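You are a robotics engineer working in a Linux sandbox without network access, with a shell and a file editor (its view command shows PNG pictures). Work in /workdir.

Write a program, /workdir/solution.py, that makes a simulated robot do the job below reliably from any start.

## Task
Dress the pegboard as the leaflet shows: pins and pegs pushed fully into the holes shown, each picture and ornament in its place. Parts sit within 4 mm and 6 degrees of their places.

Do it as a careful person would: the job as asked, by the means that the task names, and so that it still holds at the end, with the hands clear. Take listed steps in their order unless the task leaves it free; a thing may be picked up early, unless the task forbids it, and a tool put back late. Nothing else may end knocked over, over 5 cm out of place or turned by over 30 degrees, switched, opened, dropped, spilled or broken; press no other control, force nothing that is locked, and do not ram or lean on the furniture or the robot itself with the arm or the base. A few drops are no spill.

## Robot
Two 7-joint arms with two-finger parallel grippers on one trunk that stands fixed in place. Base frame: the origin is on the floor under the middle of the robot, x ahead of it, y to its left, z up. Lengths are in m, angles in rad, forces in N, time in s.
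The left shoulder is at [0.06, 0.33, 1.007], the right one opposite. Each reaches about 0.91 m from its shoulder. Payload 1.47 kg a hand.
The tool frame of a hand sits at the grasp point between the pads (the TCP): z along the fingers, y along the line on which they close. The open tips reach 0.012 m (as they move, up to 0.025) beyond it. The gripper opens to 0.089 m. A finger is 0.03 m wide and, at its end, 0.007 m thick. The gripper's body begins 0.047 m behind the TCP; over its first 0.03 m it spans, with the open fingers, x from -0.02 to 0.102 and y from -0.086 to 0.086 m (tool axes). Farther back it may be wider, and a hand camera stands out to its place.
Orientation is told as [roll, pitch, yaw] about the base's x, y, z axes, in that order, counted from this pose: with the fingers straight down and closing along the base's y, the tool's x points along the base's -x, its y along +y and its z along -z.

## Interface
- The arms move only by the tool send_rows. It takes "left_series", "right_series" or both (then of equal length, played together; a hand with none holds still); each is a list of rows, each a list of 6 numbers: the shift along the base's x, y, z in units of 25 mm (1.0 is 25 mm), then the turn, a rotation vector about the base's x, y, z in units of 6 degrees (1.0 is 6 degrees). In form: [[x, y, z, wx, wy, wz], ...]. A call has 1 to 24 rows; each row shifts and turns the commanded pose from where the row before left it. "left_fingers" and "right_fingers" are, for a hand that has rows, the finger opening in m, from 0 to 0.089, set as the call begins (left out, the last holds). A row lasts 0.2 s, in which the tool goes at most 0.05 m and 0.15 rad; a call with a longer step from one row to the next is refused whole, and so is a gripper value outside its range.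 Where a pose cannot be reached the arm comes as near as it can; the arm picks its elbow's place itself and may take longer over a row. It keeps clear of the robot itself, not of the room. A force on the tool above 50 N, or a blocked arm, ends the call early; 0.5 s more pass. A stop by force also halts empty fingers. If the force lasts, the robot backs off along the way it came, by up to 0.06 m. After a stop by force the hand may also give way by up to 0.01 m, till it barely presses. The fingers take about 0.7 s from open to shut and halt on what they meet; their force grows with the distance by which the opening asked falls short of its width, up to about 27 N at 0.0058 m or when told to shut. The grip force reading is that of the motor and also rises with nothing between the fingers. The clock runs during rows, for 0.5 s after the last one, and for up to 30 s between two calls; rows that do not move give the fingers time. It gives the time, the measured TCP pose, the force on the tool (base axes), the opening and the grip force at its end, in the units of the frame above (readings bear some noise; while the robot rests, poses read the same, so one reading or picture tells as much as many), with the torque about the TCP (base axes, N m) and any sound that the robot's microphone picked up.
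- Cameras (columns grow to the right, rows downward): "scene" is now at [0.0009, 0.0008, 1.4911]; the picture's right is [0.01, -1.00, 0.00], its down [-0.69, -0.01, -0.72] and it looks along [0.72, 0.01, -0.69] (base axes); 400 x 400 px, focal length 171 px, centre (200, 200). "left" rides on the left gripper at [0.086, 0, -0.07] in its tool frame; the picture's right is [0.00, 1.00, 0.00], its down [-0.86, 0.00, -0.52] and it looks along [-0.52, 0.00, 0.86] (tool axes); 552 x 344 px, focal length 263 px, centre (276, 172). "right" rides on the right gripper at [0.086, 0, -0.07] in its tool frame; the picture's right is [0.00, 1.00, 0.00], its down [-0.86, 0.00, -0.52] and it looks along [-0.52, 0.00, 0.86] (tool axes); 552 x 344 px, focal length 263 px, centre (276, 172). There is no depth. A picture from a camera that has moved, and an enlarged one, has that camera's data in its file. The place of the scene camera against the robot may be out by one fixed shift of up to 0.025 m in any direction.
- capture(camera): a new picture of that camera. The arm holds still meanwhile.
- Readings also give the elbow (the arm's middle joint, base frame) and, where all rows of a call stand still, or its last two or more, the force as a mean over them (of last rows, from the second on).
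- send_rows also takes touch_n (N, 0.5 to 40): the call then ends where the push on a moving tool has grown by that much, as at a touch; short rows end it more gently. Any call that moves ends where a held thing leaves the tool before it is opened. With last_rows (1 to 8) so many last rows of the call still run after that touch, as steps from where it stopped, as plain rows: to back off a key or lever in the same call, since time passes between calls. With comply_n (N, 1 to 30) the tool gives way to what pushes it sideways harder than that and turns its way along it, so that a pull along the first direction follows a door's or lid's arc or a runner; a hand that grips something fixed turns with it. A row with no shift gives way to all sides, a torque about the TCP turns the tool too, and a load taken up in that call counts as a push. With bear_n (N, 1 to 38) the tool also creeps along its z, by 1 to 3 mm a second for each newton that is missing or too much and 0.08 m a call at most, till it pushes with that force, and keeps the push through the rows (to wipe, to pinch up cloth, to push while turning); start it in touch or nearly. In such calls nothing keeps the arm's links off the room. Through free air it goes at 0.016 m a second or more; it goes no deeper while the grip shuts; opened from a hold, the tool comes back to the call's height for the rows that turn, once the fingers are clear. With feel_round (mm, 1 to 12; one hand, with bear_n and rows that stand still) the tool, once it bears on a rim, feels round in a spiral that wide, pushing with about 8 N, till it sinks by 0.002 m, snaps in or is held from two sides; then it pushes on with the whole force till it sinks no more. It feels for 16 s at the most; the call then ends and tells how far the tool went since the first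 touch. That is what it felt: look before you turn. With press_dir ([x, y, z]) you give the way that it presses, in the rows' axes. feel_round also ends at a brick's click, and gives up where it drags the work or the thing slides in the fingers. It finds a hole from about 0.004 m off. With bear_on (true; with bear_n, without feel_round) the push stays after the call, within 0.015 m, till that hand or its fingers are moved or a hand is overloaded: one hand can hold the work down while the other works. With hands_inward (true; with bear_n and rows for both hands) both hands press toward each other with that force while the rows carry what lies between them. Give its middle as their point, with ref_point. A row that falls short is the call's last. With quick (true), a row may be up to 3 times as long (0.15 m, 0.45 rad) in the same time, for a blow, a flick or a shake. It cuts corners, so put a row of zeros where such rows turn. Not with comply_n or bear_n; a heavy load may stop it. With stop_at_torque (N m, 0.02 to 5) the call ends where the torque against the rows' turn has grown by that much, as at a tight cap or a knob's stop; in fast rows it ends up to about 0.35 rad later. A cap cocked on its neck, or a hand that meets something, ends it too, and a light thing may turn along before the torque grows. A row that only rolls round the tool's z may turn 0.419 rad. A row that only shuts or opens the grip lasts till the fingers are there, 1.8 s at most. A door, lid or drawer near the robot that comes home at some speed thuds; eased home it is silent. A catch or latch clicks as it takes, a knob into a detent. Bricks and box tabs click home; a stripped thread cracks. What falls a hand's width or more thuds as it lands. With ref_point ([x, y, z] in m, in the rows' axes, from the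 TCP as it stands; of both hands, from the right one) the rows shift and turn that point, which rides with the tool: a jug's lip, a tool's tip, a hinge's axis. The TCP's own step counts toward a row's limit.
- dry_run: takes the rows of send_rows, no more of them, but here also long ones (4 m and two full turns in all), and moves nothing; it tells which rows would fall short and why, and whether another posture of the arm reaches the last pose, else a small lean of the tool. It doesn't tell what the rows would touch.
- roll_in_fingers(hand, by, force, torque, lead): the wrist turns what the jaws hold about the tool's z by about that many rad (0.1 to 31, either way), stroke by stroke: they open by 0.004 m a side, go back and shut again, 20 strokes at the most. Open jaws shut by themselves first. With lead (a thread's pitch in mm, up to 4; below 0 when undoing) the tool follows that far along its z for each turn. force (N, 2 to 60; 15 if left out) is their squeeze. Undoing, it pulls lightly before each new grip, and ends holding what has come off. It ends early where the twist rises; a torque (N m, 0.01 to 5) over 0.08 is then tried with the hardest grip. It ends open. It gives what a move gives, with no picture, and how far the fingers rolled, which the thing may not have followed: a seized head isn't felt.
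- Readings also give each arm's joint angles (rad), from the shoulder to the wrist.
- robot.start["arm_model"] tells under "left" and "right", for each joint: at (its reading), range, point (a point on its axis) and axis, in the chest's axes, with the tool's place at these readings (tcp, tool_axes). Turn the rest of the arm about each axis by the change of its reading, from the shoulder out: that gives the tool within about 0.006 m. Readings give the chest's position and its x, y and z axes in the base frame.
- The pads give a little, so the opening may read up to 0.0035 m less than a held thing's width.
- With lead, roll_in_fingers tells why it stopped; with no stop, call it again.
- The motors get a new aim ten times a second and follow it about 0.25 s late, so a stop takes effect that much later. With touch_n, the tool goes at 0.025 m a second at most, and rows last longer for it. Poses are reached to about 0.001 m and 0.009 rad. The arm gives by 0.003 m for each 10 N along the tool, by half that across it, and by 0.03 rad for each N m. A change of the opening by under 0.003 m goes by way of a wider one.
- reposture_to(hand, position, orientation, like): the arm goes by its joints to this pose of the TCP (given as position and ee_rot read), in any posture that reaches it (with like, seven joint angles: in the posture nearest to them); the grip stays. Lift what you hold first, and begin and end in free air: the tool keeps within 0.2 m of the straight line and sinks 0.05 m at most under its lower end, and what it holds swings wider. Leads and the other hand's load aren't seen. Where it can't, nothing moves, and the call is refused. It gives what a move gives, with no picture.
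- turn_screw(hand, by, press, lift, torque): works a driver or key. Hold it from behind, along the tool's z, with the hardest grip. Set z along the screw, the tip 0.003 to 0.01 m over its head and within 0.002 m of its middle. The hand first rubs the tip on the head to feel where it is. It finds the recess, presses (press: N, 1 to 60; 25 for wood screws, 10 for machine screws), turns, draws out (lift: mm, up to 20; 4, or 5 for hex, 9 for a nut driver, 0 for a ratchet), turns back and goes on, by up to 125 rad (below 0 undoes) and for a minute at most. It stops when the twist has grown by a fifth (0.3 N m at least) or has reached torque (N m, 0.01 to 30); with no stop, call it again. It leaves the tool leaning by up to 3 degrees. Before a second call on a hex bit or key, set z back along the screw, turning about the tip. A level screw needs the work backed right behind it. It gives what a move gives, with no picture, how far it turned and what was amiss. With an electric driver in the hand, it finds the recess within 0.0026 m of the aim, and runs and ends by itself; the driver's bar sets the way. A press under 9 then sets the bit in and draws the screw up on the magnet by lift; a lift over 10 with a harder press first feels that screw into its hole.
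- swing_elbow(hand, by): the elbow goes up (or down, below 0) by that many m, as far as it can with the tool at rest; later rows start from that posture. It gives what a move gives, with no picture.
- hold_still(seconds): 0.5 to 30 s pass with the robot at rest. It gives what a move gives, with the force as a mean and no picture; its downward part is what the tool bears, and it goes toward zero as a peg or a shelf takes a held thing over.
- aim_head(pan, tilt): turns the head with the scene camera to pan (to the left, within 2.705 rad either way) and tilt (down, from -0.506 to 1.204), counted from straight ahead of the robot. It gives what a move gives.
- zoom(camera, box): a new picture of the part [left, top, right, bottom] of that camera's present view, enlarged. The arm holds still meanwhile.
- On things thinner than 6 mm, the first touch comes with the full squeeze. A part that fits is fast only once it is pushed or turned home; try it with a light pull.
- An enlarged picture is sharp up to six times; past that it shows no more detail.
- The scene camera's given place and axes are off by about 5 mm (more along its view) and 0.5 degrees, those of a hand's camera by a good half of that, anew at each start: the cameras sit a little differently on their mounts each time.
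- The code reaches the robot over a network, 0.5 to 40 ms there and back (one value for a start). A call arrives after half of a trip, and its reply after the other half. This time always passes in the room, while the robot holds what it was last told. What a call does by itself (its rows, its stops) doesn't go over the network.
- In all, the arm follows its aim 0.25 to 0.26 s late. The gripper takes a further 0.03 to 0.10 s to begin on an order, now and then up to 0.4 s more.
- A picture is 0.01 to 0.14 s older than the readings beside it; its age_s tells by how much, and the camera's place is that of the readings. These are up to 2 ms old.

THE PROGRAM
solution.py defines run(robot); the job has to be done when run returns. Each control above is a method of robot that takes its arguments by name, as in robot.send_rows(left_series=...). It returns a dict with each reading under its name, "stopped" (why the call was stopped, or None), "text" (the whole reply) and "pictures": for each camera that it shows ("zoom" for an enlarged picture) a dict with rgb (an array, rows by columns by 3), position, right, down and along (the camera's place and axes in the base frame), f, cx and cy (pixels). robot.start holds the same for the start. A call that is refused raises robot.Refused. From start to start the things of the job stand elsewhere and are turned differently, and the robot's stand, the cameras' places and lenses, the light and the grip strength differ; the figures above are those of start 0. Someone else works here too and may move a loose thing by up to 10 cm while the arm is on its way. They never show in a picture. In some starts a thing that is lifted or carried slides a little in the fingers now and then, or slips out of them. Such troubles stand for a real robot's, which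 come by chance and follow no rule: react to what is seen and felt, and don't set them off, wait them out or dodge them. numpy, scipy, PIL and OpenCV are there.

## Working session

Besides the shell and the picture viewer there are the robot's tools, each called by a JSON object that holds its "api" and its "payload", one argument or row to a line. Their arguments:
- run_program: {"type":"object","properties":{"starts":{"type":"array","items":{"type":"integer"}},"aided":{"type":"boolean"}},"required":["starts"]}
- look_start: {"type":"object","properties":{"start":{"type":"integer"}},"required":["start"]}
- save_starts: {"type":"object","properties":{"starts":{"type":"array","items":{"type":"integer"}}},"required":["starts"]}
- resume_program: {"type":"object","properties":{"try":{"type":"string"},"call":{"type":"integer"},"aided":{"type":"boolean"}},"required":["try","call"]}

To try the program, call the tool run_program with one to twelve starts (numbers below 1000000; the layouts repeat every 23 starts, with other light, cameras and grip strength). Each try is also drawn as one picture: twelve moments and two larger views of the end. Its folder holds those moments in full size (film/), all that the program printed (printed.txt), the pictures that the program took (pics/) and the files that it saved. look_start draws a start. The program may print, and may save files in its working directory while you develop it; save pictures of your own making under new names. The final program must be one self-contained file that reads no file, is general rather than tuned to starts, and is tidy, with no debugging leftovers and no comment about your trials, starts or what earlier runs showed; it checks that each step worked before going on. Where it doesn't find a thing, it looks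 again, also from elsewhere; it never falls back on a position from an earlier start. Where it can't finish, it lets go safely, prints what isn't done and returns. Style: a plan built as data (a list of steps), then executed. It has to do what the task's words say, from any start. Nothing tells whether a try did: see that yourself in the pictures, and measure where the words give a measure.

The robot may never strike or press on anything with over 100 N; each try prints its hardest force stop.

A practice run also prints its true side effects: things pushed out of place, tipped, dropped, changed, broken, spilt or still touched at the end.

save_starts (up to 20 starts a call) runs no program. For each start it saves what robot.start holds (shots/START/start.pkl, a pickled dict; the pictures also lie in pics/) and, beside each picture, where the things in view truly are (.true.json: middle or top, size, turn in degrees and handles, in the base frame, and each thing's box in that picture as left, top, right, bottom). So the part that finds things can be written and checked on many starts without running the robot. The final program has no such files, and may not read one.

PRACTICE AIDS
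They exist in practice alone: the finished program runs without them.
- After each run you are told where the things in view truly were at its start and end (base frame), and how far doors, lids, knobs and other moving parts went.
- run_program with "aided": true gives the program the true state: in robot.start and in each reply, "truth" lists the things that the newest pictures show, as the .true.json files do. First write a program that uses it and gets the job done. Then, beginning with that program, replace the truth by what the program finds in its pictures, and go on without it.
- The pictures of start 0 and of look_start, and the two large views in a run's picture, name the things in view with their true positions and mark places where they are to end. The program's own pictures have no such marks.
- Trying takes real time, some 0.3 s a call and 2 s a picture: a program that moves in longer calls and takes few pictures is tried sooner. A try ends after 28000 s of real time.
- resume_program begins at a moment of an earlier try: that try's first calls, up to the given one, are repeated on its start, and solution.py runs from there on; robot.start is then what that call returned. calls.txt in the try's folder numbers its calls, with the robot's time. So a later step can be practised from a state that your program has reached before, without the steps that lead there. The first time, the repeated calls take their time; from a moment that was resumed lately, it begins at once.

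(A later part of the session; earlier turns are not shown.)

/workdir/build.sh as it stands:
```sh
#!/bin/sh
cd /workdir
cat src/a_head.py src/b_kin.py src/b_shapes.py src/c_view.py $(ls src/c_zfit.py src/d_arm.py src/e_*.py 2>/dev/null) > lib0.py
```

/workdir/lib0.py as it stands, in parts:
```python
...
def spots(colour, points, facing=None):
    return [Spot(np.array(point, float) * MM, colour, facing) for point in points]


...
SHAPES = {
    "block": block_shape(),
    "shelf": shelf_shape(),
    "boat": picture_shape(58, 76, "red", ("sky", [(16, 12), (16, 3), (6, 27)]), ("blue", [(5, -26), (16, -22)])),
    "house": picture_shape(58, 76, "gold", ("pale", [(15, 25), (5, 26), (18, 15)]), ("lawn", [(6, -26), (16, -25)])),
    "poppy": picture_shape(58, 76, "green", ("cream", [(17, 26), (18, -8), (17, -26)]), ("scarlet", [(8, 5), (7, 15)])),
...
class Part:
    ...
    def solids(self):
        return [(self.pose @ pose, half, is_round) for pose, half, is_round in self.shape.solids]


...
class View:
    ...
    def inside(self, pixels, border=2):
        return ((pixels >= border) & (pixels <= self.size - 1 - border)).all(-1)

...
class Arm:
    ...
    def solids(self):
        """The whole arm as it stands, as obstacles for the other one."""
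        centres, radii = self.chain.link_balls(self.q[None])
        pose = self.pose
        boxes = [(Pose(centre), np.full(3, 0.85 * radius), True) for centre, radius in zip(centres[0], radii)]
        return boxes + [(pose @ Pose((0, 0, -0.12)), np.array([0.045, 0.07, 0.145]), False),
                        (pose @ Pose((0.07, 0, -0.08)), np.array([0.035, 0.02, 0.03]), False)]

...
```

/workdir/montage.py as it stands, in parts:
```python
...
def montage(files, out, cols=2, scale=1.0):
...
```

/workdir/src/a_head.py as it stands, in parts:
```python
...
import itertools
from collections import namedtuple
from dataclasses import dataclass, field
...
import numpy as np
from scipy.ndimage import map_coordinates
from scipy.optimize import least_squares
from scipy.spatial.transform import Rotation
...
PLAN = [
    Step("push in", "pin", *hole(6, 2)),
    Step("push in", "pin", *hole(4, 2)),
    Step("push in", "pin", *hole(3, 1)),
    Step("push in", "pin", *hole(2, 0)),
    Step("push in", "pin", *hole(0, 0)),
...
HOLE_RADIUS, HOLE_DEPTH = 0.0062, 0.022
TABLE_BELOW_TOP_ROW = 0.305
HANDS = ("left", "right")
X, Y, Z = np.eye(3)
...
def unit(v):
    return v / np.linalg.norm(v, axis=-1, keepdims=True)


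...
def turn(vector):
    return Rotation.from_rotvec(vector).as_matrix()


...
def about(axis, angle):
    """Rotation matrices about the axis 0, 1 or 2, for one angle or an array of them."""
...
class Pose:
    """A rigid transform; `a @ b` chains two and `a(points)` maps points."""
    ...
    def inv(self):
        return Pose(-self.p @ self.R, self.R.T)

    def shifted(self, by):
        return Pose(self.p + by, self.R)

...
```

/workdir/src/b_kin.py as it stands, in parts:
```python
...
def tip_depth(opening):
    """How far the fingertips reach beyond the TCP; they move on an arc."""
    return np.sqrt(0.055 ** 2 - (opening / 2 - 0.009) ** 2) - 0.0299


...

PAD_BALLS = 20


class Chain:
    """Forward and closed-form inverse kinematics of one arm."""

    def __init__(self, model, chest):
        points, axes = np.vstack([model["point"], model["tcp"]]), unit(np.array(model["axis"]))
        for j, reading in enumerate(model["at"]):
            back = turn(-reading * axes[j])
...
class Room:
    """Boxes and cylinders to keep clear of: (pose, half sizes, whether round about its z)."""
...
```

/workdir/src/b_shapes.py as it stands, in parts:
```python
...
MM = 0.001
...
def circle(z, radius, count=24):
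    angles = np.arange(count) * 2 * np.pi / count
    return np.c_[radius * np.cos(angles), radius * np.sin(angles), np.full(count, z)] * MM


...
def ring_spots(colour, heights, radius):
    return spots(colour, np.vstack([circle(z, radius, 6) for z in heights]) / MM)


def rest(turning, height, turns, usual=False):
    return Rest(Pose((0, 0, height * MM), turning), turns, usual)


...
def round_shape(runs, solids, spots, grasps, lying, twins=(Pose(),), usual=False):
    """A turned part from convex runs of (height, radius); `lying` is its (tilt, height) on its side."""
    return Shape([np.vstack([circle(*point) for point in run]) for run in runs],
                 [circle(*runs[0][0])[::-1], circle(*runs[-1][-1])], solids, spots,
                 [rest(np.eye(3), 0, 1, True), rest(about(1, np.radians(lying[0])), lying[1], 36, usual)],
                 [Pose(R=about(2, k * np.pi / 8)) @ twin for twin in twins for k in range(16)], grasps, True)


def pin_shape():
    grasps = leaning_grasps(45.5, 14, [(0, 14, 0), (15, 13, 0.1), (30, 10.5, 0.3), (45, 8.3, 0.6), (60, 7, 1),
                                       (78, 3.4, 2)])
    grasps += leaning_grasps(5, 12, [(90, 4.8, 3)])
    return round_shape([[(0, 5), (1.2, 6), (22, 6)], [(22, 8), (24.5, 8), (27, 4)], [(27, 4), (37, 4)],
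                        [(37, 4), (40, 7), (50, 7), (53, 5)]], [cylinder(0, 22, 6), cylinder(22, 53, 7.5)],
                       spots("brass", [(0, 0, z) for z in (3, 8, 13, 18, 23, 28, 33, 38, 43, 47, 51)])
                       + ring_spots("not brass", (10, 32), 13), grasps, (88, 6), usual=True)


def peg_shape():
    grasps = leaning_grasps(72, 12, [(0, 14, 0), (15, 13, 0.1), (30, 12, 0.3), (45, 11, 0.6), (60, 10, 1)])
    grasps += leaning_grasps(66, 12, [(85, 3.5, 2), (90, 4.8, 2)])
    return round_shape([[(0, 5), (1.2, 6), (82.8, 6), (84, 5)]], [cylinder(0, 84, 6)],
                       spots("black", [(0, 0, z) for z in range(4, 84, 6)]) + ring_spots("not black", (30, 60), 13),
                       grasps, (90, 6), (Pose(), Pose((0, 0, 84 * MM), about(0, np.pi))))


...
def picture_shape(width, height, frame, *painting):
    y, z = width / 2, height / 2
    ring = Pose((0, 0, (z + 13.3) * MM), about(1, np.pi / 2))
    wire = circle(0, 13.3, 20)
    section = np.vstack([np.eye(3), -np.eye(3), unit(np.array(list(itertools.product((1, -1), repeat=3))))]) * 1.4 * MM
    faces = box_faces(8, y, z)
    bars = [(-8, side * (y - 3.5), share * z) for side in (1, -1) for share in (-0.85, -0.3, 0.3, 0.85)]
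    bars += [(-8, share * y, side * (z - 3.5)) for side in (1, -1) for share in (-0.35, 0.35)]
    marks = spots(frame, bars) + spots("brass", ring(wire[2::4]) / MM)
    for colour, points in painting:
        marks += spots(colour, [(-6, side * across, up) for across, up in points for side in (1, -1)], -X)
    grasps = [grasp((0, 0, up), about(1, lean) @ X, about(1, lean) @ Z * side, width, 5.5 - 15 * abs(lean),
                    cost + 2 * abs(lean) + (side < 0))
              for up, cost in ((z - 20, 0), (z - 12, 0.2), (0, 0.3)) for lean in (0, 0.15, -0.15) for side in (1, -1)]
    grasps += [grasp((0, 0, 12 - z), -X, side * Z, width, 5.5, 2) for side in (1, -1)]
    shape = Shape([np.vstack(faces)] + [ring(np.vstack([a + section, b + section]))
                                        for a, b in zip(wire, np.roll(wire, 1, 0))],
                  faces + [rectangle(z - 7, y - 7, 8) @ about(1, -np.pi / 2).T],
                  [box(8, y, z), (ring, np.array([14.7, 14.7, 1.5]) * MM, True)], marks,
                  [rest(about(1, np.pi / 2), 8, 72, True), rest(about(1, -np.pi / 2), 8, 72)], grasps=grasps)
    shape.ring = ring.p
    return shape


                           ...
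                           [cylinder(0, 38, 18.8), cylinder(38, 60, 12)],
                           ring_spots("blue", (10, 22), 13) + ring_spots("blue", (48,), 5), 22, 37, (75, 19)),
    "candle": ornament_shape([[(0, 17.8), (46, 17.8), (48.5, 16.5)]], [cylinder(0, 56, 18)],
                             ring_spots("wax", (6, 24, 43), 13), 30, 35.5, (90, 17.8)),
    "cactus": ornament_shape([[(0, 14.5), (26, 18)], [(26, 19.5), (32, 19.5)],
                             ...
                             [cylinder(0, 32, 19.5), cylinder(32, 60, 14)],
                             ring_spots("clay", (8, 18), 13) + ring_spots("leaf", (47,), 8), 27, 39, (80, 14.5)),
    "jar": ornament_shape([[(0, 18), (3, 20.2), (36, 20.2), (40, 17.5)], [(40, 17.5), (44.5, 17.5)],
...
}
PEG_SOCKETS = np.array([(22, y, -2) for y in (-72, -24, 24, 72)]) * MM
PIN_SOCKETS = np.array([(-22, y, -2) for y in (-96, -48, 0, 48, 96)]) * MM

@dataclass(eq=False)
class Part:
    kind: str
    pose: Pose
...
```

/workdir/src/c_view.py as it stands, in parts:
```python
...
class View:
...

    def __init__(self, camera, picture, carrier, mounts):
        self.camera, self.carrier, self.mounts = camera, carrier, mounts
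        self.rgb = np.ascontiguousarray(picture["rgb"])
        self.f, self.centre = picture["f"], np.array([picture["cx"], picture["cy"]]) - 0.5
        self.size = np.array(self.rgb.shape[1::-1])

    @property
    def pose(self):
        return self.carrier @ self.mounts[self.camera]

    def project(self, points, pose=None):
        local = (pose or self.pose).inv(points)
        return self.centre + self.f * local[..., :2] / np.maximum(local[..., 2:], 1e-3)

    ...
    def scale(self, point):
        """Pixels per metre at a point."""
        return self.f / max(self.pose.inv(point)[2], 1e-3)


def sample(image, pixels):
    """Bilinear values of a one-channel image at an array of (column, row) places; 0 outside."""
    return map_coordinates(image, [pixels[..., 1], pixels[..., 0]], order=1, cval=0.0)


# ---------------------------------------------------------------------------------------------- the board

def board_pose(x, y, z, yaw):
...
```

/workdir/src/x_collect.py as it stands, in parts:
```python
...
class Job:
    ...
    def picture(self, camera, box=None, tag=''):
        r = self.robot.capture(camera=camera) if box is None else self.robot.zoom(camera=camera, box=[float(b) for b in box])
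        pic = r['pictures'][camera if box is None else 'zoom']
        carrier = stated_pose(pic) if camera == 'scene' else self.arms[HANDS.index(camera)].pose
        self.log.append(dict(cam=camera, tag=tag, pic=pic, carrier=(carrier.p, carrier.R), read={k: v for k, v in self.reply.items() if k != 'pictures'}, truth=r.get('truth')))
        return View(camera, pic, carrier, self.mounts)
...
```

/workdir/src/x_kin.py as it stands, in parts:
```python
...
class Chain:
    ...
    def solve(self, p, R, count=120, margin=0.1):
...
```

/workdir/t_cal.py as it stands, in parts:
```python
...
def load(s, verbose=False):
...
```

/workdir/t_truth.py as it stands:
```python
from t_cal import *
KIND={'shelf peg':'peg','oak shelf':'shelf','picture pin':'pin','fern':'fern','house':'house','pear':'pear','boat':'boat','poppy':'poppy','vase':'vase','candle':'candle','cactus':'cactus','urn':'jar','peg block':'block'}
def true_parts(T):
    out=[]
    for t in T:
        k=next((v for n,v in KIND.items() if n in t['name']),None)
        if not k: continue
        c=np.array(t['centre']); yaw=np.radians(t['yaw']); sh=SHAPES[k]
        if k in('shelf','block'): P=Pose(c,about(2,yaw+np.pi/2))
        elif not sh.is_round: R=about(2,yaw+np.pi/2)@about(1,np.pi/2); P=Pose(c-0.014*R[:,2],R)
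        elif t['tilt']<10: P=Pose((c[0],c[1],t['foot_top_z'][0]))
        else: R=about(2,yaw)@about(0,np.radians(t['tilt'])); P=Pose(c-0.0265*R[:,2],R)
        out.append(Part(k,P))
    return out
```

```bash
cd /workdir && python - <<'E'
s=open('src/c_view.py').read()
s=s.replace('''    def __init__(self, camera, picture, carrier, mounts):
        self.camera, self.carrier, self.mounts = camera, carrier, mounts
''','''    def __init__(self, camera, picture, carrier, mounts, opening=None):
        self.camera, self.carrier, self.mounts = camera, carrier, mounts
''')
s=s.replace('''        self.size = np.array(self.rgb.shape[1::-1])
''','''        self.size = np.array(self.rgb.shape[1::-1])
        self.clear = np.ones(self.rgb.shape[:2], np.float32)
        if opening is not None:
            for side in (1, -1):
                self.blank(self.clear, [carrier(finger_corners(opening) * (1, side, 1))], 2)
''')
s=s.replace('''        return self.f / max(self.pose.inv(point)[2], 1e-3)
''','''        return self.f / max(self.pose.inv(point)[2], 1e-3)

    def blank(self, image, bodies, margin):
        """Set an image to zero where convex bodies show."""
        for body in bodies:
            hull = cv2.convexHull(np.rint(self.project(body)).clip(-9999, 9999).astype(np.int32))
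            cv2.fillConvexPoly(image, hull, 0)
            cv2.polylines(image, [hull], True, 0, margin)
''')
old=s[s.index('def sample('):s.index('# ---------------------------------------------------------------------------------------------- the board')]
new='''def sample(image, pixels):
    """Bilinear values of an image at an array of (column, row) places; 0 outside."""
    places = pixels.reshape(len(pixels), -1, 2).clip(-9999, 9999).astype(np.float32)
    return cv2.remap(image, places, None, cv2.INTER_LINEAR).reshape(pixels.shape[:-1] + image.shape[2:])


'''
s=s.replace(old,new)
open('src/c_view.py','w').write(s)
s=open('src/b_kin.py').read()
s=s.replace('''PAD_BALLS = 20
''','''PAD_BALLS = 20


def finger_corners(opening):
    """Corners of the finger on the tool's +y side."""
    sections = [(0, 0, 0.007), (0.04, 0, 0.02), (0.065, 0.012, 0.045)]
    return np.array([(x, opening / 2 + y, tip_depth(opening) - back) for back, *ys in sections for y in ys
                     for x in (-0.015, 0.015)])
''')
open('src/b_kin.py','w').write(s)
s=open('src/a_head.py').read().replace('from scipy.ndimage import map_coordinates\n','')
open('src/a_head.py','w').write(s)
E
cat > src/c_zfit.py <<'E'
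# ---------------------------------------------------------------------------------------------- measuring a part

def along_polygon(corners, pixels, spacing):
    """Points at even steps round a polygon as it shows in a picture, and the picture's normals there."""
    sides = np.roll(pixels, -1, 0) - pixels
    lengths = np.linalg.norm(sides, axis=1) + 1e-9
    ends = np.cumsum(lengths)
    steps = np.arange(spacing / 2, ends[-1], spacing)
    side = np.searchsorted(ends, steps)
    share = 1 - (ends[side] - steps) / lengths[side]
    points = corners[side] + share[:, None] * (np.roll(corners, -1, 0) - corners)[side]
    return points, (sides[:, ::-1] * (1, -1) / lengths[:, None])[side]


def outline(shape, pose, view, room):
    """Points of a part (base frame) that should show as edges, with their normals in the picture."""
    spacing = max(0.0015 * view.scale(pose(shape.middle)), 3)
    hulls = []
    for body in shape.bodies:
        pixels = view.project(pose(body))
        order = cv2.convexHull(pixels.astype(np.float32)).shape and cv2.convexHull(pixels.astype(np.float32), returnPoints=False).ravel()
        hulls.append((pose(body[order]), pixels[order]))
    points, normals = map(np.vstack, zip(*[along_polygon(*hull, spacing) for hull in hulls]))
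    beside, covered = view.project(points) + normals, np.zeros(len(points), bool)
    for _, pixels in hulls:
        outward = (np.roll(pixels, -1, 0) - pixels)[:, ::-1] * (1, -1)
        covered |= (beside @ outward.T <= (pixels * outward).sum(1)).all(1)
    found, eye = [(points[~covered], normals[~covered])], view.pose.p
    for face in map(pose, shape.faces):
        if unit(np.cross(face[1] - face[0], face[2] - face[1])) @ unit(eye - face[0]) > 0.1:
            found.append(along_polygon(face, view.project(face), 1.5 * spacing))
    points, normals = map(np.vstack, zip(*found))
    shown = sample(view.clear, view.project(points)) > 0.99 if len(points) else np.zeros(0, bool)
    points, normals = points[shown], normals[shown]
    if len(points):
        rays = points[:, None] + unit(eye - points)[:, None] * np.geomspace(0.002, 0.09, 12)[:, None]
        shown = room.distance(rays).min(1) > -0.0003
        points, normals = points[shown], normals[shown]
    return points, normals


def edges_near(view, pixels, normals, reach):
    """Offsets (pixels) and strengths (0 to 1) of the clearest edges across each outline point."""
    offsets = np.arange(-reach - 3, reach + 4)
    places = (pixels[:, None, None] + normals[:, None, None] * offsets[:, None, None]
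              + (normals[:, ::-1] * (1, -1))[:, None, None] * np.array([-1.5, 0, 1.5])[:, None])
    colours = sample(view.rgb.astype(np.float32), places.clip(0, view.size - 1)).mean(2)
    change = (2 * (colours[:, 3:-1] - colours[:, 1:-3]) + colours[:, 4:] - colours[:, :-4]) / 3
    level = colours[:, 2:-2].mean(2) + 25
    slope = np.hypot(change.mean(2), 2.5 * change.std(2))
    before, here, after = slope[:, :-2], slope[:, 1:-1], slope[:, 2:]
    contrast = here / level[:, 1:-1] * ((here > before) & (here >= after))
    exact = offsets[3:-3] + (after - before) / (2 * np.maximum(2 * here - before - after, 1e-6))
    best = np.argsort(-contrast, axis=1)[:, :5]
    contrast = np.take_along_axis(contrast, best, 1)
    return np.take_along_axis(exact, best, 1).clip(-reach, reach), contrast ** 2 / (contrast ** 2 + 0.08 ** 2)


def freedom(shifts=(), turns=()):
    """Ways in which a part may have moved: rows of (shift, turn about its middle), each at its full extent."""
    return np.array([np.r_[shift, 0, 0, 0] for shift in shifts] + [np.r_[0, 0, 0, axis] for axis in turns])


def fit_edges(shape, pose, views, ways, room):
    """The pose within `ways` whose outline lies best on edges, and the share of the outline that does."""
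    middle, random = pose(shape.middle), np.random.default_rng(0)
    radius = np.linalg.norm(shape.vertices - shape.middle, axis=1).max()
    extent = np.max(np.linalg.norm(ways[:, :3], axis=1) + radius * np.linalg.norm(ways[:, 3:], axis=1))

    def moved(amounts):
        shift = amounts @ ways
        return Pose(middle + shift[:3], turn(shift[3:])) @ pose.shifted(-middle)

    amounts, share = np.zeros(len(ways)), 0.0
    for span in (1, 0.4, 0.15, 0, 0):
        rates, offsets, strengths, widths = [], [], [], []
        for view in views:
            points, normals = outline(shape, moved(amounts), view, room)
            if len(points):
                pixels, scale = view.project(points), view.scale(middle)
                motion = ways[:, None, :3] + np.cross(ways[:, None, 3:], points - middle)
                rates.append(((view.project(points + 1e-3 * motion) - pixels) * normals).sum(2).T / 1e-3)
                offset, strength = edges_near(view, pixels, normals, int(span * extent * scale) + 6)
                offsets.append(offset)
                strengths.append(strength)
                widths.append(np.full((len(points), 1), np.hypot(0.9, max(span * extent / 10, 0.0003) * scale)))
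        if sum(map(len, rates)) < 12:
            return pose, None
        rates, offsets, strengths, widths = map(np.vstack, (rates, offsets, strengths, widths))
        if span:
            trials = random.uniform(-span, span, (min(12 ** len(ways), 4000), len(ways)))
            some = random.permutation(len(rates))[:200]
            misses = (offsets[some] - (trials @ rates[some].T)[..., None]).astype(np.float32) / widths[some]
            support = (strengths[some] / (1 + misses ** 2)).max(2).mean(1)
            amounts = amounts + trials[np.argmax(support - 0.03 * ((amounts + trials) ** 2).sum(1))]
            continue
        change = np.zeros(len(ways))
        for _ in range(4):
            support = strengths * np.exp(-0.5 * ((offsets - (rates @ change)[:, None]) / widths) ** 2)
            weights = support.max(1) / widths[:, 0] ** 2 * min(1, 40 / len(rates))
            aims = offsets[np.arange(len(rates)), support.argmax(1)]
            change = np.linalg.solve(rates.T * weights @ rates + 4 * np.eye(len(ways)),
                                     rates.T * weights @ aims - 4 * amounts)
        amounts, share = amounts + change, support.max(1).mean()
    return moved(amounts), share


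# ---------------------------------------------------------------------------------------------- finding the parts

# Logarithms of red/green, blue/green and brightness, less those of the table; then the spread of brightness.
COLOURS = {
    "table": (0, 0, -0.05, 0.4), "beech": (0.36, -0.15, 0.42, 0.35), "oak": (0.44, -0.2, 0.3, 0.25),
    "brass": (0.4, -0.85, -0.3, 0.9), "gold": (0.39, -0.55, 0.25, 0.35), "ochre": (0.43, -0.8, 0.05, 0.4),
    "yellow": (0.33, -0.9, 0.45, 0.3), "black": (0.26, 0.03, -0.7, 0.45), "slate": (0.08, 0.16, -0.2, 0.35),
    "white": (0.2, 0.12, 0.92, 0.2), "cream": (0.22, 0.05, 0.82, 0.2), "pale": (0.18, 0.1, 0.8, 0.25),
    "wax": (0.24, 0.03, 0.6, 0.35), "sky": (0.1, 0.2, 0.76, 0.2), "blue": (-0.16, 0.38, -0.2, 0.4),
    "red": (0.87, 0.03, -0.05, 0.3), "scarlet": (1.3, -0.22, -0.1, 0.3), "clay": (0.77, -0.4, -0.7, 0.6),
    "green": (-0.12, -0.05, -0.03, 0.25), "lawn": (0, -0.43, 0.15, 0.25), "leaf": (-0.12, -0.42, -0.15, 0.3),
}
TABLE_FRONT, TABLE_SIDE, CELL = -0.32, 0.62, 0.002


def tones(view, table):
    """A picture as colour ratios and brightness relative to the table."""
    light = np.log(cv2.GaussianBlur(view.rgb, (0, 0), 0.7).astype(np.float32) + 6)
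    image = np.dstack([light[..., 0] - light[..., 1], light[..., 2] - light[..., 1], light.mean(2)])
    grid = np.mgrid[TABLE_FRONT:0:0.005, -TABLE_SIDE:TABLE_SIDE:0.005, :1].reshape(3, -1).T
    pixels = view.project(table(grid))
    shown = sample(view.clear, pixels) > 0.99
    if shown.sum() < 20:
        return image
    seen = sample(image, pixels[shown])
    return image - np.median(seen[seen[:, 0] <= np.percentile(seen[:, 0], 50)], axis=0)


def likeness(image, colour):
    """How like a colour each pixel of an image of tones is, from 0 to 1."""
    *mean, spread = COLOURS[colour]
    spreads = np.array([0.06 + 0.17 * abs(mean[0]), 0.06 + 0.27 * abs(mean[1]), spread], np.float32)
    distance = (((image - np.float32(mean)) / spreads) ** 2).sum(-1)
    return 1 / (1 + (distance / 5) ** 3)


class Survey:
    """What several views show on the table, as maps of colours at given heights."""

    MARGIN = 70

    def __init__(self, views, table):
        self.views, self.table = views, table
        self.tones = [tones(view, table) for view in views]
        self.xs = np.arange(TABLE_FRONT - self.MARGIN * CELL, self.MARGIN * CELL, CELL)
        self.ys = np.arange(-TABLE_SIDE - self.MARGIN * CELL, TABLE_SIDE + self.MARGIN * CELL, CELL)
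        self.likeness, self.places, self.layers, self.known = {}, {}, {}, []

    def layer(self, colour, height):
        """The mean likeness to a colour over the views, for each cell at a height."""
        level = round(height / 0.004)
        if level not in self.places:
            cells = self.table(np.stack(np.broadcast_arrays(self.xs[:, None], self.ys, level * 0.004), -1))
            pixels = [view.project(cells).astype(np.float32) for view in self.views]
            self.places[level] = pixels, sum(sample(view.clear, p) for view, p in zip(self.views, pixels))
        if colour not in self.likeness:
            self.likeness[colour] = [likeness(image, colour) * view.clear for image, view in zip(self.tones, self.views)]
            for part in self.known:
                self.explain(part, colour)
        if (colour, level) not in self.layers:
            pixels, count = self.places[level]
            self.layers[colour, level] = sum(map(sample, self.likeness[colour], pixels)) / np.maximum(count, 1)
        return self.layers[colour, level]

    def explain(self, part, colour):
        """Take a known part out of the maps of a colour that it might be mistaken for."""
        own = [COLOURS[spot.colour][:3] for spot in part.shape.spots if spot.colour in COLOURS]
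        if likeness(np.array(own), colour).max() > 0.1:
            for view, image in zip(self.views, self.likeness[colour]):
                view.blank(image, [part.pose(body) for body in part.shape.bodies], 3)
            self.layers = {key: layer for key, layer in self.layers.items() if key[0] != colour}

    def add(self, part):
        self.known.append(part)
        for colour in self.likeness:
            self.explain(part, colour)

    def best_match(self, shape, rests):
        """The score and pose of the best match of a shape's coloured spots."""
        best, margin = (0.0, None), self.MARGIN
        rows, columns = len(self.xs) - 2 * margin, len(self.ys) - 2 * margin
        for way in rests:
            shown = [spot for spot in shape.spots if spot.facing is None or (way.pose.R @ spot.facing)[2] > 0.5]
            count = sum(spot.colour in COLOURS for spot in shown)
            for yaw in np.arange(way.turns) * 2 * np.pi / way.turns:
                pose = Pose(R=about(2, yaw)) @ way.pose
                total = np.zeros((rows, columns), np.float32)
                for spot in shown:
                    x, y, z = pose(spot.point)
                    i, j = margin + round(x / CELL), margin + round(y / CELL)
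                    layer = self.layer(spot.colour.removeprefix("not "), max(z, 0))[i:i + rows, j:j + columns]
                    total += layer if spot.colour in COLOURS else -0.4 * layer
                i, j = np.unravel_index(total.argmax(), total.shape)
                if total[i, j] / count > best[0]:
                    best = total[i, j] / count, self.table @ pose.shifted((self.xs[margin + i], self.ys[margin + j], 0))
        return best


E
sed -i 's/order = cv2.convexHull(pixels.astype(np.float32)).shape and /order = /' src/c_zfit.py
./build.sh
cat > t_sur.py <<'E'
from t_truth import *
from montage import montage
import t_cal
COUNT={'shelf':2,'peg':4,'pin':5}
def views_of(s,tags=('table','top')):
    V,b,T=load(s); out=[]
    for tag,v in V:
        if tag in tags:
            if v.camera!='scene':
                for side in (1,-1): v.blank(v.clear,[v.carrier(finger_corners(0.089)*(1,side,1))],2)
            out.append(v)
    return out,b,true_parts(T)
if __name__=='__main__':
  for s in map(int,sys.argv[1:]):
    views,b,TP=views_of(s); table=b@Pose((0,0,-0.305)); t0=time.time()
    S=Survey(views,table); line=[]
    for kind,shape in SHAPES.items():
        for n in range(COUNT.get(kind,1)+1):
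            sc,pose=S.best_match(shape,[r for r in shape.rests if r.usual])
            if n==COUNT.get(kind,1): line.append(f'[{sc:.2f}]'); break
            room=Room([x for p in S.known for x in p.solids()]+[(table@Pose((0,0,-0.1)),np.array([1,1,0.1]),False)])
            upright=shape.is_round and pose.R[2,2]>0.9
            if kind=='peg': pose=pose.shifted((0,0,0.012))
            fit,q=fit_edges(shape,pose,views,freedom([0.005*X,0.005*Y],[] if upright else [0.1*Z]),room)
            p=Part(kind,fit); S.add(p)
            c=[t for t in TP if t.kind==kind]; e=min([np.linalg.norm((t.middle-p.middle)[:2]) for t in c],default=np.nan)
            line.append(f"{kind if n==0 else ''} {sc:.2f}/{q or 0:.2f}/{e*1000:.1f}")
    print(s,f'{time.time()-t0:.0f}s',*line)
E
python t_sur.py 0 2 7
```

```text
0 12s block 0.91/0.88/0.4 [0.62] shelf 0.99/0.86/0.2  0.98/0.90/0.5 [0.46] boat 0.76/0.79/0.0 [0.30] house 0.91/0.71/0.7 [0.35] poppy 0.79/0.68/0.4 [0.49] fern 0.85/0.76/0.5 [0.43] pear 0.88/0.78/0.3 [0.34] vase 0.77/0.76/0.5 [0.18] candle 0.99/0.78/0.2 [0.37] cactus 0.75/0.85/0.3 [0.43] jar 0.98/0.62/1.0 [0.35] peg 0.48/0.17/112.6  0.52/0.10/127.1  0.48/0.17/143.5  0.46/0.09/432.0 [0.46] pin 0.84/0.70/0.3  0.79/0.76/0.1  0.76/0.76/0.2  0.75/0.70/0.4  0.51/0.32/81.6 [0.49]
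2 10s block 0.95/0.85/nan [0.61] shelf 0.98/0.89/0.5  0.98/0.78/0.5 [0.47] boat 0.80/0.80/0.8 [0.29] house 0.90/0.74/0.5 [0.40] poppy 0.74/0.68/0.6 [0.51] fern 0.83/0.76/1.1 [0.44] pear 0.84/0.77/0.9 [0.41] vase 0.70/0.73/0.5 [0.19] candle 0.98/0.75/nan [0.42] cactus 0.83/0.84/nan [0.45] jar 0.95/0.63/nan [0.35] peg 0.50/0.14/110.7  0.51/0.22/94.4  0.50/0.15/129.4  0.49/0.11/425.8 [0.52] pin 0.85/0.72/0.1  0.74/0.45/1.6  0.65/0.65/0.2  0.66/0.31/2.0  0.62/0.71/0.3 [0.47]
7 10s block 0.95/0.83/nan [0.65] shelf 0.98/0.88/0.7  0.97/0.85/0.1 [0.48] boat 0.74/0.77/0.2 [0.29] house 0.87/0.76/0.3 [0.35] poppy 0.75/0.68/0.9 [0.50] fern 0.82/0.74/0.4 [0.39] pear 0.78/0.82/0.6 [0.38] vase 0.84/0.70/0.2 [0.18] candle 0.98/0.75/0.7 [0.83] cactus 0.83/0.70/0.9 [0.56] jar 0.92/0.63/1.4 [0.30] peg 0.48/0.11/102.5  0.49/0.19/119.8  0.47/0.13/453.9  0.49/0.09/448.7 [0.47] pin 0.76/0.66/0.4  0.76/0.66/0.5  0.62/0.67/0.3  0.61/0.68/0.2  0.59/0.73/0.1 [0.47]
```

```bash
cd /workdir && python - <<'E'
s=open('src/c_zfit.py').read()
old=s[s.index('    def best_match('):]
new='''    def shown_spots(self, shape, pose):
        """The spots of a part (pose in the table's frame) that show from above, as (layer, row, column, weight)."""
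        shown = [spot for spot in shape.spots if spot.facing is None or (pose.R @ spot.facing)[2] > 0.5]
        count = sum(spot.colour in COLOURS for spot in shown)
        for spot in shown:
            x, y, z = pose(spot.point)
            yield (self.layer(spot.colour.removeprefix("not "), max(z, 0)), round(x / CELL), round(y / CELL),
                   (1 if spot.colour in COLOURS else -0.4) / count)

    def match(self, shape, pose):
        """How well the colours match a part at a pose."""
        local = (self.table.inv @ pose).shifted((-self.xs[0], -self.ys[0], 0))
        return sum(weight * layer[np.clip(i, 0, len(self.xs) - 1), np.clip(j, 0, len(self.ys) - 1)]
                   for layer, i, j, weight in self.shown_spots(shape, local))

    def guesses(self, shape, way, count=3):
        """The poses at which the colours best match a part that lies in a given way."""
        rows, columns = len(self.xs) - 2 * self.MARGIN, len(self.ys) - 2 * self.MARGIN
        poses = [Pose(R=about(2, k * 2 * np.pi / way.turns)) @ way.pose @ Pose(-shape.middle * (way.turns > 1))
                 for k in range(way.turns)]
        scores = np.array([sum(weight * layer[self.MARGIN + i:, self.MARGIN + j:][:rows, :columns]
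                               for layer, i, j, weight in self.shown_spots(shape, pose)) for pose in poses])
        best, found = scores.max(0), []
        while len(found) < count and best.max() > max(0.3, 0.7 * scores.max()):
            i, j = np.unravel_index(best.argmax(), best.shape)
            found.append(self.table @ poses[scores[:, i, j].argmax()].shifted(
                (self.xs[self.MARGIN + i], self.ys[self.MARGIN + j], 0)))
            best[max(i - 10, 0):i + 11, max(j - 10, 0):j + 11] = 0
        return found

    def find(self, kind, fixtures, anyhow):
        """The most credible part of a kind that is not yet known, or None; `anyhow` it may have toppled."""
        shape, room = SHAPES[kind], Room(fixtures + [solid for part in self.known for solid in part.solids()])
        poses = [part.pose @ Pose(socket) for part in self.known if part.kind == "block"
                 for socket in SOCKETS.get(kind, ())]
        for way in shape.rests:
            if way.usual or anyhow:
                for pose in self.guesses(shape, way):
                    poses.append(rested(shape, pose, Room(fixtures)))
                    if way.turns > 1 and len(shape.twins) in (1, 16):
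                        middle = pose(shape.middle)
                        poses.append(Pose(middle, about(2, np.pi)) @ poses[-1].shifted(-middle))
        best = (0.25, None)
        for match, pose in sorted(((self.match(shape, pose), pose) for pose in poses), key=lambda pair: -pair[0]):
            if 0.9 * match > best[0]:
                pose, share = fit_edges(shape, pose, self.views, on_table(shape, pose, 0.005), room)
                credit = max(match, self.match(shape, pose)) * (share or 0)
                if credit > best[0] and room.distance(pose(shape.middle)) > 0.002:
                    best = credit, Part(kind, pose)
        self.credit = best[0]
        return best[1]


def rested(shape, pose, room):
    """A pose raised, if need be, so that the part stands on a foot of the board instead of in it."""
    below = pose(shape.middle) * (1, 1, 0) + Z * (pose(shape.vertices)[:, 2].min() + 0.003)
    return pose.shifted(FOOT_HEIGHT * Z) if room.distance(below) < 0 else pose


def on_table(shape, pose, play):
    """The ways in which a part can be off while it lies as it does."""
    upright = shape.is_round and abs(pose.R[2, 2]) > 0.9
    radius = np.linalg.norm(shape.vertices - shape.middle, axis=1).max()
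    return freedom([play * X, play * Y], [] if upright else [play / radius * Z])


'''
s=s.replace(old,new)
s=s.replace("TABLE_FRONT, TABLE_SIDE, CELL = -0.32, 0.62, 0.002","CELL = 0.002")
open('src/c_zfit.py','w').write(s)
s=open('src/b_shapes.py').read()
old=s[s.index('PEG_SOCKETS'):s.index('\n\n@dataclass(eq=False)')]
s=s.replace(old,'''SOCKETS = {"peg": [np.array([22, y, -2]) * MM for y in (-72, -24, 24, 72)],
           "pin": [np.array([-22, y, -2]) * MM for y in (-96, -48, 0, 48, 96)]}
STOCK = Counter(["block"] + [step.kind for step in PLAN])
''')
s=s.replace("rest(about(1, np.radians(lying[0])), lying[1], 36, usual)","rest(about(1, np.radians(lying[0])), lying[1], 36, usual)")
s=s.replace("grasps, (88, 6), usual=True)","grasps, (88, 7), usual=True)").replace("(80, 14.5))","(80, 18.5))").replace("(75, 19))","(100, 17))")
s=s.replace("""    marks = spots(frame""","""    marks = spots(frame""")
open('src/b_shapes.py','w').write(s)
s=open('src/a_head.py').read().replace('from collections import namedtuple','from collections import Counter, namedtuple')
s=s.replace('TABLE_BELOW_TOP_ROW = 0.305\n','TABLE_BELOW_TOP_ROW, TABLE_FRONT, TABLE_SIDE, FOOT_HEIGHT = 0.305, -0.32, 0.62, 0.006\n')
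open('src/a_head.py','w').write(s)
s=open('src/c_zfit.py').read()
s=s.replace("@ way.pose @ Pose(-shape.middle * (way.turns > 1))","@ way.pose @ Pose(-shape.middle * (shape.is_round and way.turns > 1))")
s+='''def fixtures(board):
    """The table, the board with the leaflets beside it, its rail and its feet."""
    table = -TABLE_BELOW_TOP_ROW
    boxes = [((0.1, 0, table - 0.1), (0.43, 1.5, 0.1)), ((0.3, 0, -0.17), (0.3, 1.5, 0.207)),
             ((0, 0, table + 0.012), (0.004, 0.23, 0.012))]
    boxes += [((-0.066, y, table + FOOT_HEIGHT / 2), (0.067, 0.02, FOOT_HEIGHT / 2)) for y in (-0.19, 0.19)]
    return [(board @ Pose(centre), np.array(half), False) for centre, half in boxes]


'''
open('src/c_zfit.py','w').write(s)
E
./build.sh
python - <<'E'
s=open('/workdir/t_sur.py').read()
s=s[:s.index("if __name__")]+'''if __name__=='__main__':
  for s in map(int,sys.argv[1:]):
    views,b,TP=views_of(s); table=b@Pose((0,0,-0.305)); t0=time.time()
    S=Survey(views,table); line=[]
    for kind,shape in SHAPES.items():
        for n in range(STOCK[kind]+1):
            p=S.find(kind,fixtures(b),n==STOCK[kind])
            if n==STOCK[kind]:
                if p: line.append(f'[EXTRA {S.credit:.2f} {b.inv(p.middle).round(2)}]')
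                break
            if p is None: line.append('MISSING'); continue
            S.add(p)
            c=[t for t in TP if t.kind==kind]; e=min([np.linalg.norm((t.middle-p.middle)) for t in c],default=np.nan)
            line.append(f"{kind if n==0 else ''} {S.credit:.2f}"+(f"/{e*1000:.1f}" if e>0.0015 and kind!='candle' else ''))
    print(s,f'{time.time()-t0:.0f}s',*line)
'''
open('/workdir/t_sur.py','w').write(s)
E
export OMP_NUM_THREADS=1; (python t_sur.py 0 1 2 3 4 5 > /tmp/a.txt 2>&1 &  python t_sur.py 6 7 8 9 10 11 > /tmp/b.txt 2>&1; wait); cat /tmp/a.txt /tmp/b.txt
```

```text
0 36s block 0.82 shelf 0.88  0.85 boat 0.61 house 0.65 [EXTRA 0.25 [-0.2   0.33 -0.3 ]] poppy 0.54 fern 0.65 pear 0.69 vase 0.58 candle 0.77 cactus 0.65 jar 0.61 MISSING MISSING MISSING MISSING pin 0.60  0.59  0.58  0.53 MISSING
1 38s block 0.77 shelf 0.84  0.82 boat 0.64 house 0.69 poppy 0.56 fern 0.67 pear 0.62 vase 0.51 MISSING [EXTRA 0.45 [-0.   -0.47 -0.29]] cactus 0.67 jar 0.49 peg 0.34  0.29  0.29 MISSING pin 0.62  0.59  0.46  0.38 MISSING
2 38s block 0.81 shelf 0.87  0.76 boat 0.65 house 0.67 poppy 0.51 fern 0.63 pear 0.65 vase 0.51 candle 0.73 cactus 0.69 jar 0.60 peg 0.34  0.33  0.31 MISSING pin 0.62  0.44  0.42  0.34/2.1  0.33
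3 33s block 0.78 shelf 0.86  0.86 boat 0.61 house 0.64 poppy 0.50 fern 0.59 pear 0.64 vase 0.57 candle 0.69 cactus 0.57 jar 0.48 MISSING MISSING MISSING MISSING pin 0.68  0.64  0.59  0.58  0.56
4 36s block 0.81 shelf 0.89  0.78 boat 0.68 house 0.68 [EXTRA 0.25 [-0.18  0.34 -0.3 ]] poppy 0.55 fern 0.63 pear 0.67 vase 0.57 candle 0.72 cactus 0.60 jar 0.60 peg 0.33  0.31  0.30  0.27 pin 0.64  0.62  0.62  0.59  0.44
5 32s block 0.78 shelf 0.87  0.83 boat 0.62 house 0.68 poppy 0.55 fern 0.61 pear 0.65 vase 0.63 candle 0.75 cactus 0.56 jar 0.59 peg 0.33  0.29  0.26  0.26 pin 0.62  0.59  0.58  0.52  0.42
6 35s block 0.81 shelf 0.83  0.80 boat 0.62 house 0.63 poppy 0.49 fern 0.61 pear 0.61 vase 0.58 candle 0.75 MISSING jar 0.60 MISSING MISSING MISSING MISSING pin 0.61  0.58  0.58  0.57  0.52
7 35s block 0.79 shelf 0.87  0.82 boat 0.58 house 0.66 poppy 0.51 fern 0.61 pear 0.64 vase 0.60 candle 0.73 cactus 0.58 jar 0.58 peg 0.37  0.35  0.31  0.27 pin 0.50  0.50  0.43  0.43  0.42
8 33s block 0.76 shelf 0.86  0.80 boat 0.60 house 0.60 poppy 0.48 fern 0.57 pear 0.60 vase 0.60 candle 0.71 cactus 0.58 jar 0.57 MISSING MISSING MISSING MISSING pin 0.61  0.57  0.56  0.55  0.51
9 35s block 0.60 shelf 0.87  0.83 boat 0.58 house 0.70 poppy 0.55 fern 0.60 pear 0.66 vase 0.59 candle 0.77 cactus 0.62 jar 0.63 MISSING MISSING MISSING MISSING pin 0.61  0.60  0.61  0.60  0.57
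10 31s block 0.85 shelf 0.86  0.80 boat 0.64 house 0.64 poppy 0.57 fern 0.62 pear 0.64 vase 0.64 candle 0.72 cactus 0.61 jar 0.52/1.6 MISSING MISSING MISSING MISSING pin 0.61  0.59  0.59  0.58  0.52
11 33s block 0.75 shelf 0.85  0.73 boat 0.53 house 0.60 poppy 0.44 fern 0.54 pear 0.56 vase 0.60 candle 0.55 cactus 0.67/1.5 jar 0.60 MISSING MISSING MISSING MISSING pin 0.56  0.51  0.50  0.48  0.33
```

```bash
cd /workdir && python - <<'E'
s=open('src/b_shapes.py').read()
s=s.replace('''spots("black", [(0, 0, z) for z in range(4, 84, 6)]) + ring_spots("not black", (30, 60), 13),''','''spots("coal", [(0, 0, z) for z in range(22, 84, 6)]) + ring_spots("not coal", (50,), 13),''')
s=s.replace('''ring_spots("wax", (6, 24, 43), 13), 30''','''ring_spots("wax", (6, 24, 43), 13) + ring_spots("not wax", (4, 24, 44), 32), 30''')
open('src/b_shapes.py','w').write(s)
s=open('src/c_zfit.py').read()
s=s.replace('''"black": (0.26, 0.03, -0.7, 0.45),''','''"black": (0.24, 0.09, -0.4, 0.3), "coal": (0.31, -0.08, -0.95, 0.35),''')
open('src/c_zfit.py','w').write(s)
E
./build.sh; cat > t_dbg.py <<'E'
from t_sur import *
def draw(view,shape,pose,room,size=0.06,colour=(0,0,255)):
    c=view.project(pose(shape.middle)); h=size*view.scale(pose(shape.middle)); k=128/h
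    M=np.array([[k,0,128-k*c[0]],[0,k,128-k*c[1]]]); im=cv2.warpAffine(view.rgb[:,:,::-1],M,(256,256),flags=cv2.INTER_CUBIC)
    p,n=outline(shape,pose,view,room)
    for q in view.project(p)@M[:,:2].T+M[:,2]: cv2.circle(im,(int(round(q[0])),int(round(q[1]))),1,colour,-1)
    return im
if __name__=='__main__':
  ims=[]
  for s,kind in ((0,'pin'),(1,'pin'),(6,'cactus'),(0,'peg'),(11,'pin')):
    views,b,TP=views_of(s); table=b@Pose((0,0,-0.305)); S=Survey(views,table); S.add(S.find('block',fixtures(b),False))
    room=Room(fixtures(b)+S.known[0].solids()); worst=None
    for t in TP:
        if t.kind==kind:
            m=S.match(t.shape,t.pose); pose,q=fit_edges(t.shape,t.pose,views,on_table(t.shape,t.pose,0.003),room); print(s,kind,b.inv(t.middle),round(m,2),q)
            if worst is None or m*q<worst[0]: worst=(m*q,t)
    if worst is None: continue
    t=worst[1]; row=[draw(v,t.shape,t.pose,room) for v in views if v.inside(v.project(t.middle))][:4]
    ims+=row+[np.zeros((256,256,3),np.uint8)]*(4-len(row))
  montage(ims,'v/a.png',4)
E
python t_dbg.py
```

```text
0 pin [-0.0802 -0.094  -0.2786] 0.66 0.7618997332742319
0 pin [-0.0652 -0.158  -0.2786] 0.73 0.7003774453243431
0 pin [-0.2513 -0.3949 -0.2666] 0.03 0.7989913916625072
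0 pin [-0.1563 -0.318  -0.2786] 0.74 0.7588171690669033
0 pin [-0.2424 -0.4909 -0.2786] 0.82 0.702013846275248
1 pin [-0.0886 -0.314  -0.2787] 0.76 0.7432118095365018
1 pin [-0.2799  0.0719 -0.2787] 0.75 0.7911285419887182
1 pin [-0.0547 -0.118  -0.2787] 0.59 0.7427866401150905
1 pin [-0.2746 -0.2871 -0.2787] 0.44 0.7106117419499286
1 pin [-0.2756 -0.3851 -0.2787] 0.63 0.6058057996599392
0 peg [-0.2152 -0.2249 -0.2511] 0.64 0.8076062129229128
0 peg [-0.2133 -0.2729 -0.2511] 0.66 0.8411940266758049
0 peg [-0.2103 -0.3209 -0.2511] 0.71 0.8279826803726024
0 peg [-0.2083 -0.3689 -0.2511] 0.74 0.813275908883519
11 pin [-0.2768 -0.2907 -0.2787] 0.61 0.6964308755949336
11 pin [-0.147  -0.4629 -0.2787] 0.79 0.5799931937743966
11 pin [-0.0696 -0.128  -0.2972] 0.52 0.47021501202103994
11 pin [-0.2786 -0.0597 -0.2787] 0.73 0.7769838810725869
11 pin [-0.2789 -0.3297 -0.2787] 0.66 0.7010035641754501
```

View /workdir/v/a.png

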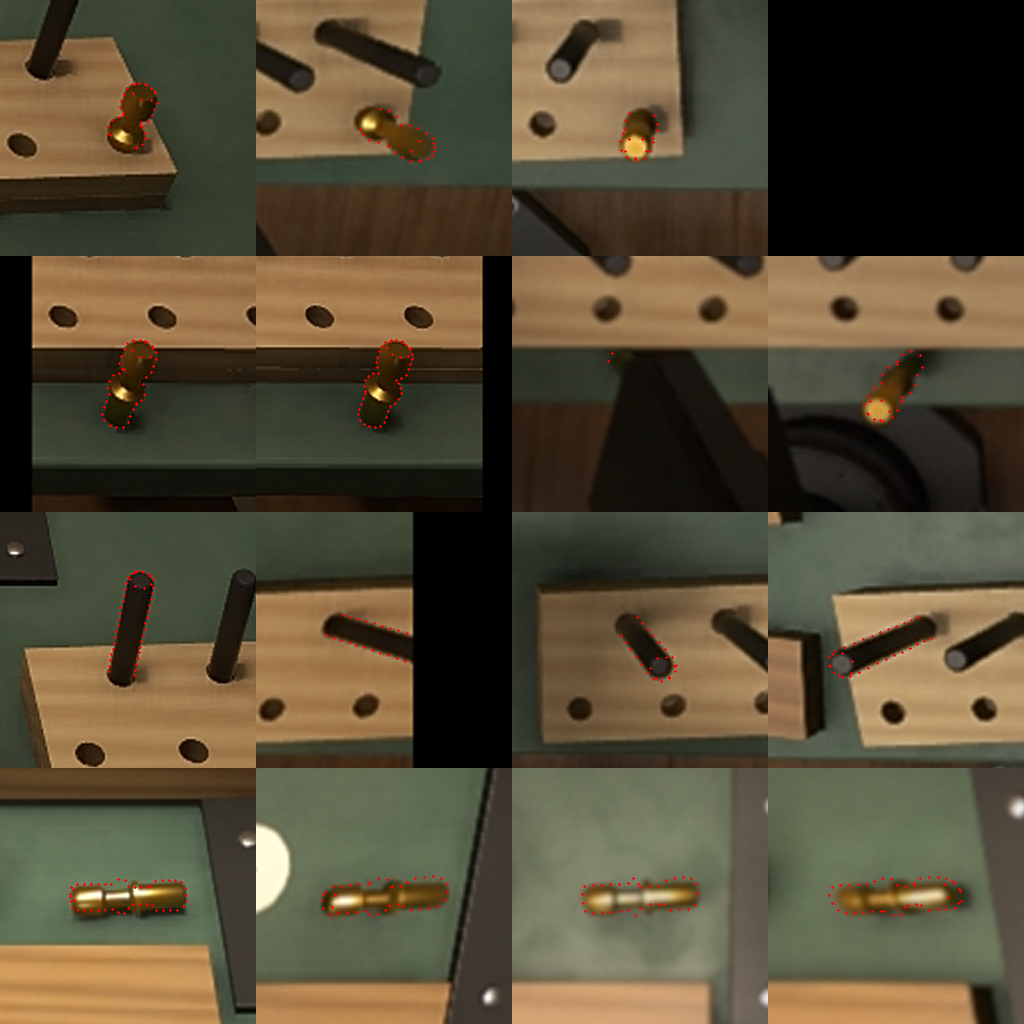

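```bash
cd /workdir && sed -i 's/colour).max() > 0.1:/colour).max() > 0.55:/' src/c_zfit.py && ./build.sh && export OMP_NUM_THREADS=1; (python t_sur.py 0 1 2 3 4 5 > /tmp/a.txt 2>&1 &  python t_sur.py 6 7 8 9 10 11 > /tmp/b.txt 2>&1; wait); cat /tmp/a.txt /tmp/b.txt | sed 's/block.*pear/../'; python - <<'E'
from t_sur import *
views,b,TP=views_of(6)
montage([v.rgb[:,:,::-1] for v in views[2:6]],'v/a.png',4)
E
```

```text
0 33s .. 0.69 vase 0.58 candle 0.67 cactus 0.65 jar 0.61 peg 0.50/11.9  0.48/11.9  0.47/11.9  0.46/11.9 pin 0.60  0.59  0.58  0.53 MISSING
1 35s .. 0.62 vase 0.51 candle 0.57 [EXTRA 0.29 [-0.01 -0.53 -0.29]] cactus 0.67 jar 0.49 peg 0.60  0.59  0.59  0.53 [EXTRA 0.44 [-0.31 -0.6  -0.3 ]] pin 0.62  0.59  0.54  0.52  0.45
2 36s .. 0.65 vase 0.51 candle 0.65 cactus 0.69 jar 0.60 peg 0.61  0.56  0.53  0.44 [EXTRA 0.43 [-0.31 -0.62 -0.3 ]] pin 0.61  0.45  0.44  0.34/2.1  0.33
3 30s .. 0.64 vase 0.57 candle 0.58 cactus 0.57 jar 0.48 peg 0.55/12.0  0.54/12.0  0.53/12.0  0.53/12.0 [EXTRA 0.37 [-0.31 -0.61 -0.3 ]] pin 0.68  0.64  0.61  0.58  0.56
4 31s .. 0.67 vase 0.57 candle 0.62 cactus 0.60 jar 0.60 peg 0.60  0.60  0.59  0.55 [EXTRA 0.48 [-0.31 -0.61 -0.3 ]] pin 0.64  0.62  0.62  0.59  0.44
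5 28s .. 0.65 vase 0.63 candle 0.67 cactus 0.56 jar 0.59 peg 0.58  0.56  0.52  0.52 [EXTRA 0.37 [-0.31 -0.62 -0.3 ]] pin 0.62  0.59  0.58  0.52  0.42
6 32s .. 0.61 vase 0.58 candle 0.62 MISSING jar 0.60 peg 0.59/11.7  0.55/11.7  0.54/11.7  0.53/11.7 [EXTRA 0.37 [-0.31 -0.61 -0.3 ]] pin 0.61  0.58  0.57  0.57  0.52
7 34s .. 0.64 vase 0.60 candle 0.61 cactus 0.58 jar 0.58 peg 0.60  0.59  0.58  0.57 pin 0.54  0.50  0.50  0.50  0.43
8 32s .. 0.60 vase 0.60 candle 0.60 cactus 0.58 jar 0.57 peg 0.54/11.9  0.54/11.9  0.52/11.9  0.49/11.9 [EXTRA 0.35 [-0.31 -0.35 -0.3 ]] pin 0.61  0.57  0.56  0.56  0.51
9 34s .. 0.66 vase 0.59 candle 0.69 cactus 0.62 jar 0.63 peg 0.59/12.0  0.58/12.0  0.56/12.0  0.53/12.0 pin 0.61  0.60  0.61  0.60  0.57
10 30s .. 0.64 vase 0.64 candle 0.62 cactus 0.61 jar 0.52/1.6 peg 0.60/12.0  0.58/12.0  0.55/12.0  0.52/12.0 [EXTRA 0.43 [-0.31 -0.62 -0.3 ]] pin 0.61  0.59  0.59  0.58  0.52
11 32s .. 0.56 vase 0.60 candle 0.44 cactus 0.67/1.5 jar 0.60 peg 0.47/11.8  0.46/11.9  0.44/11.9  0.43/11.9 pin 0.56  0.58  0.52  0.48  0.33
```

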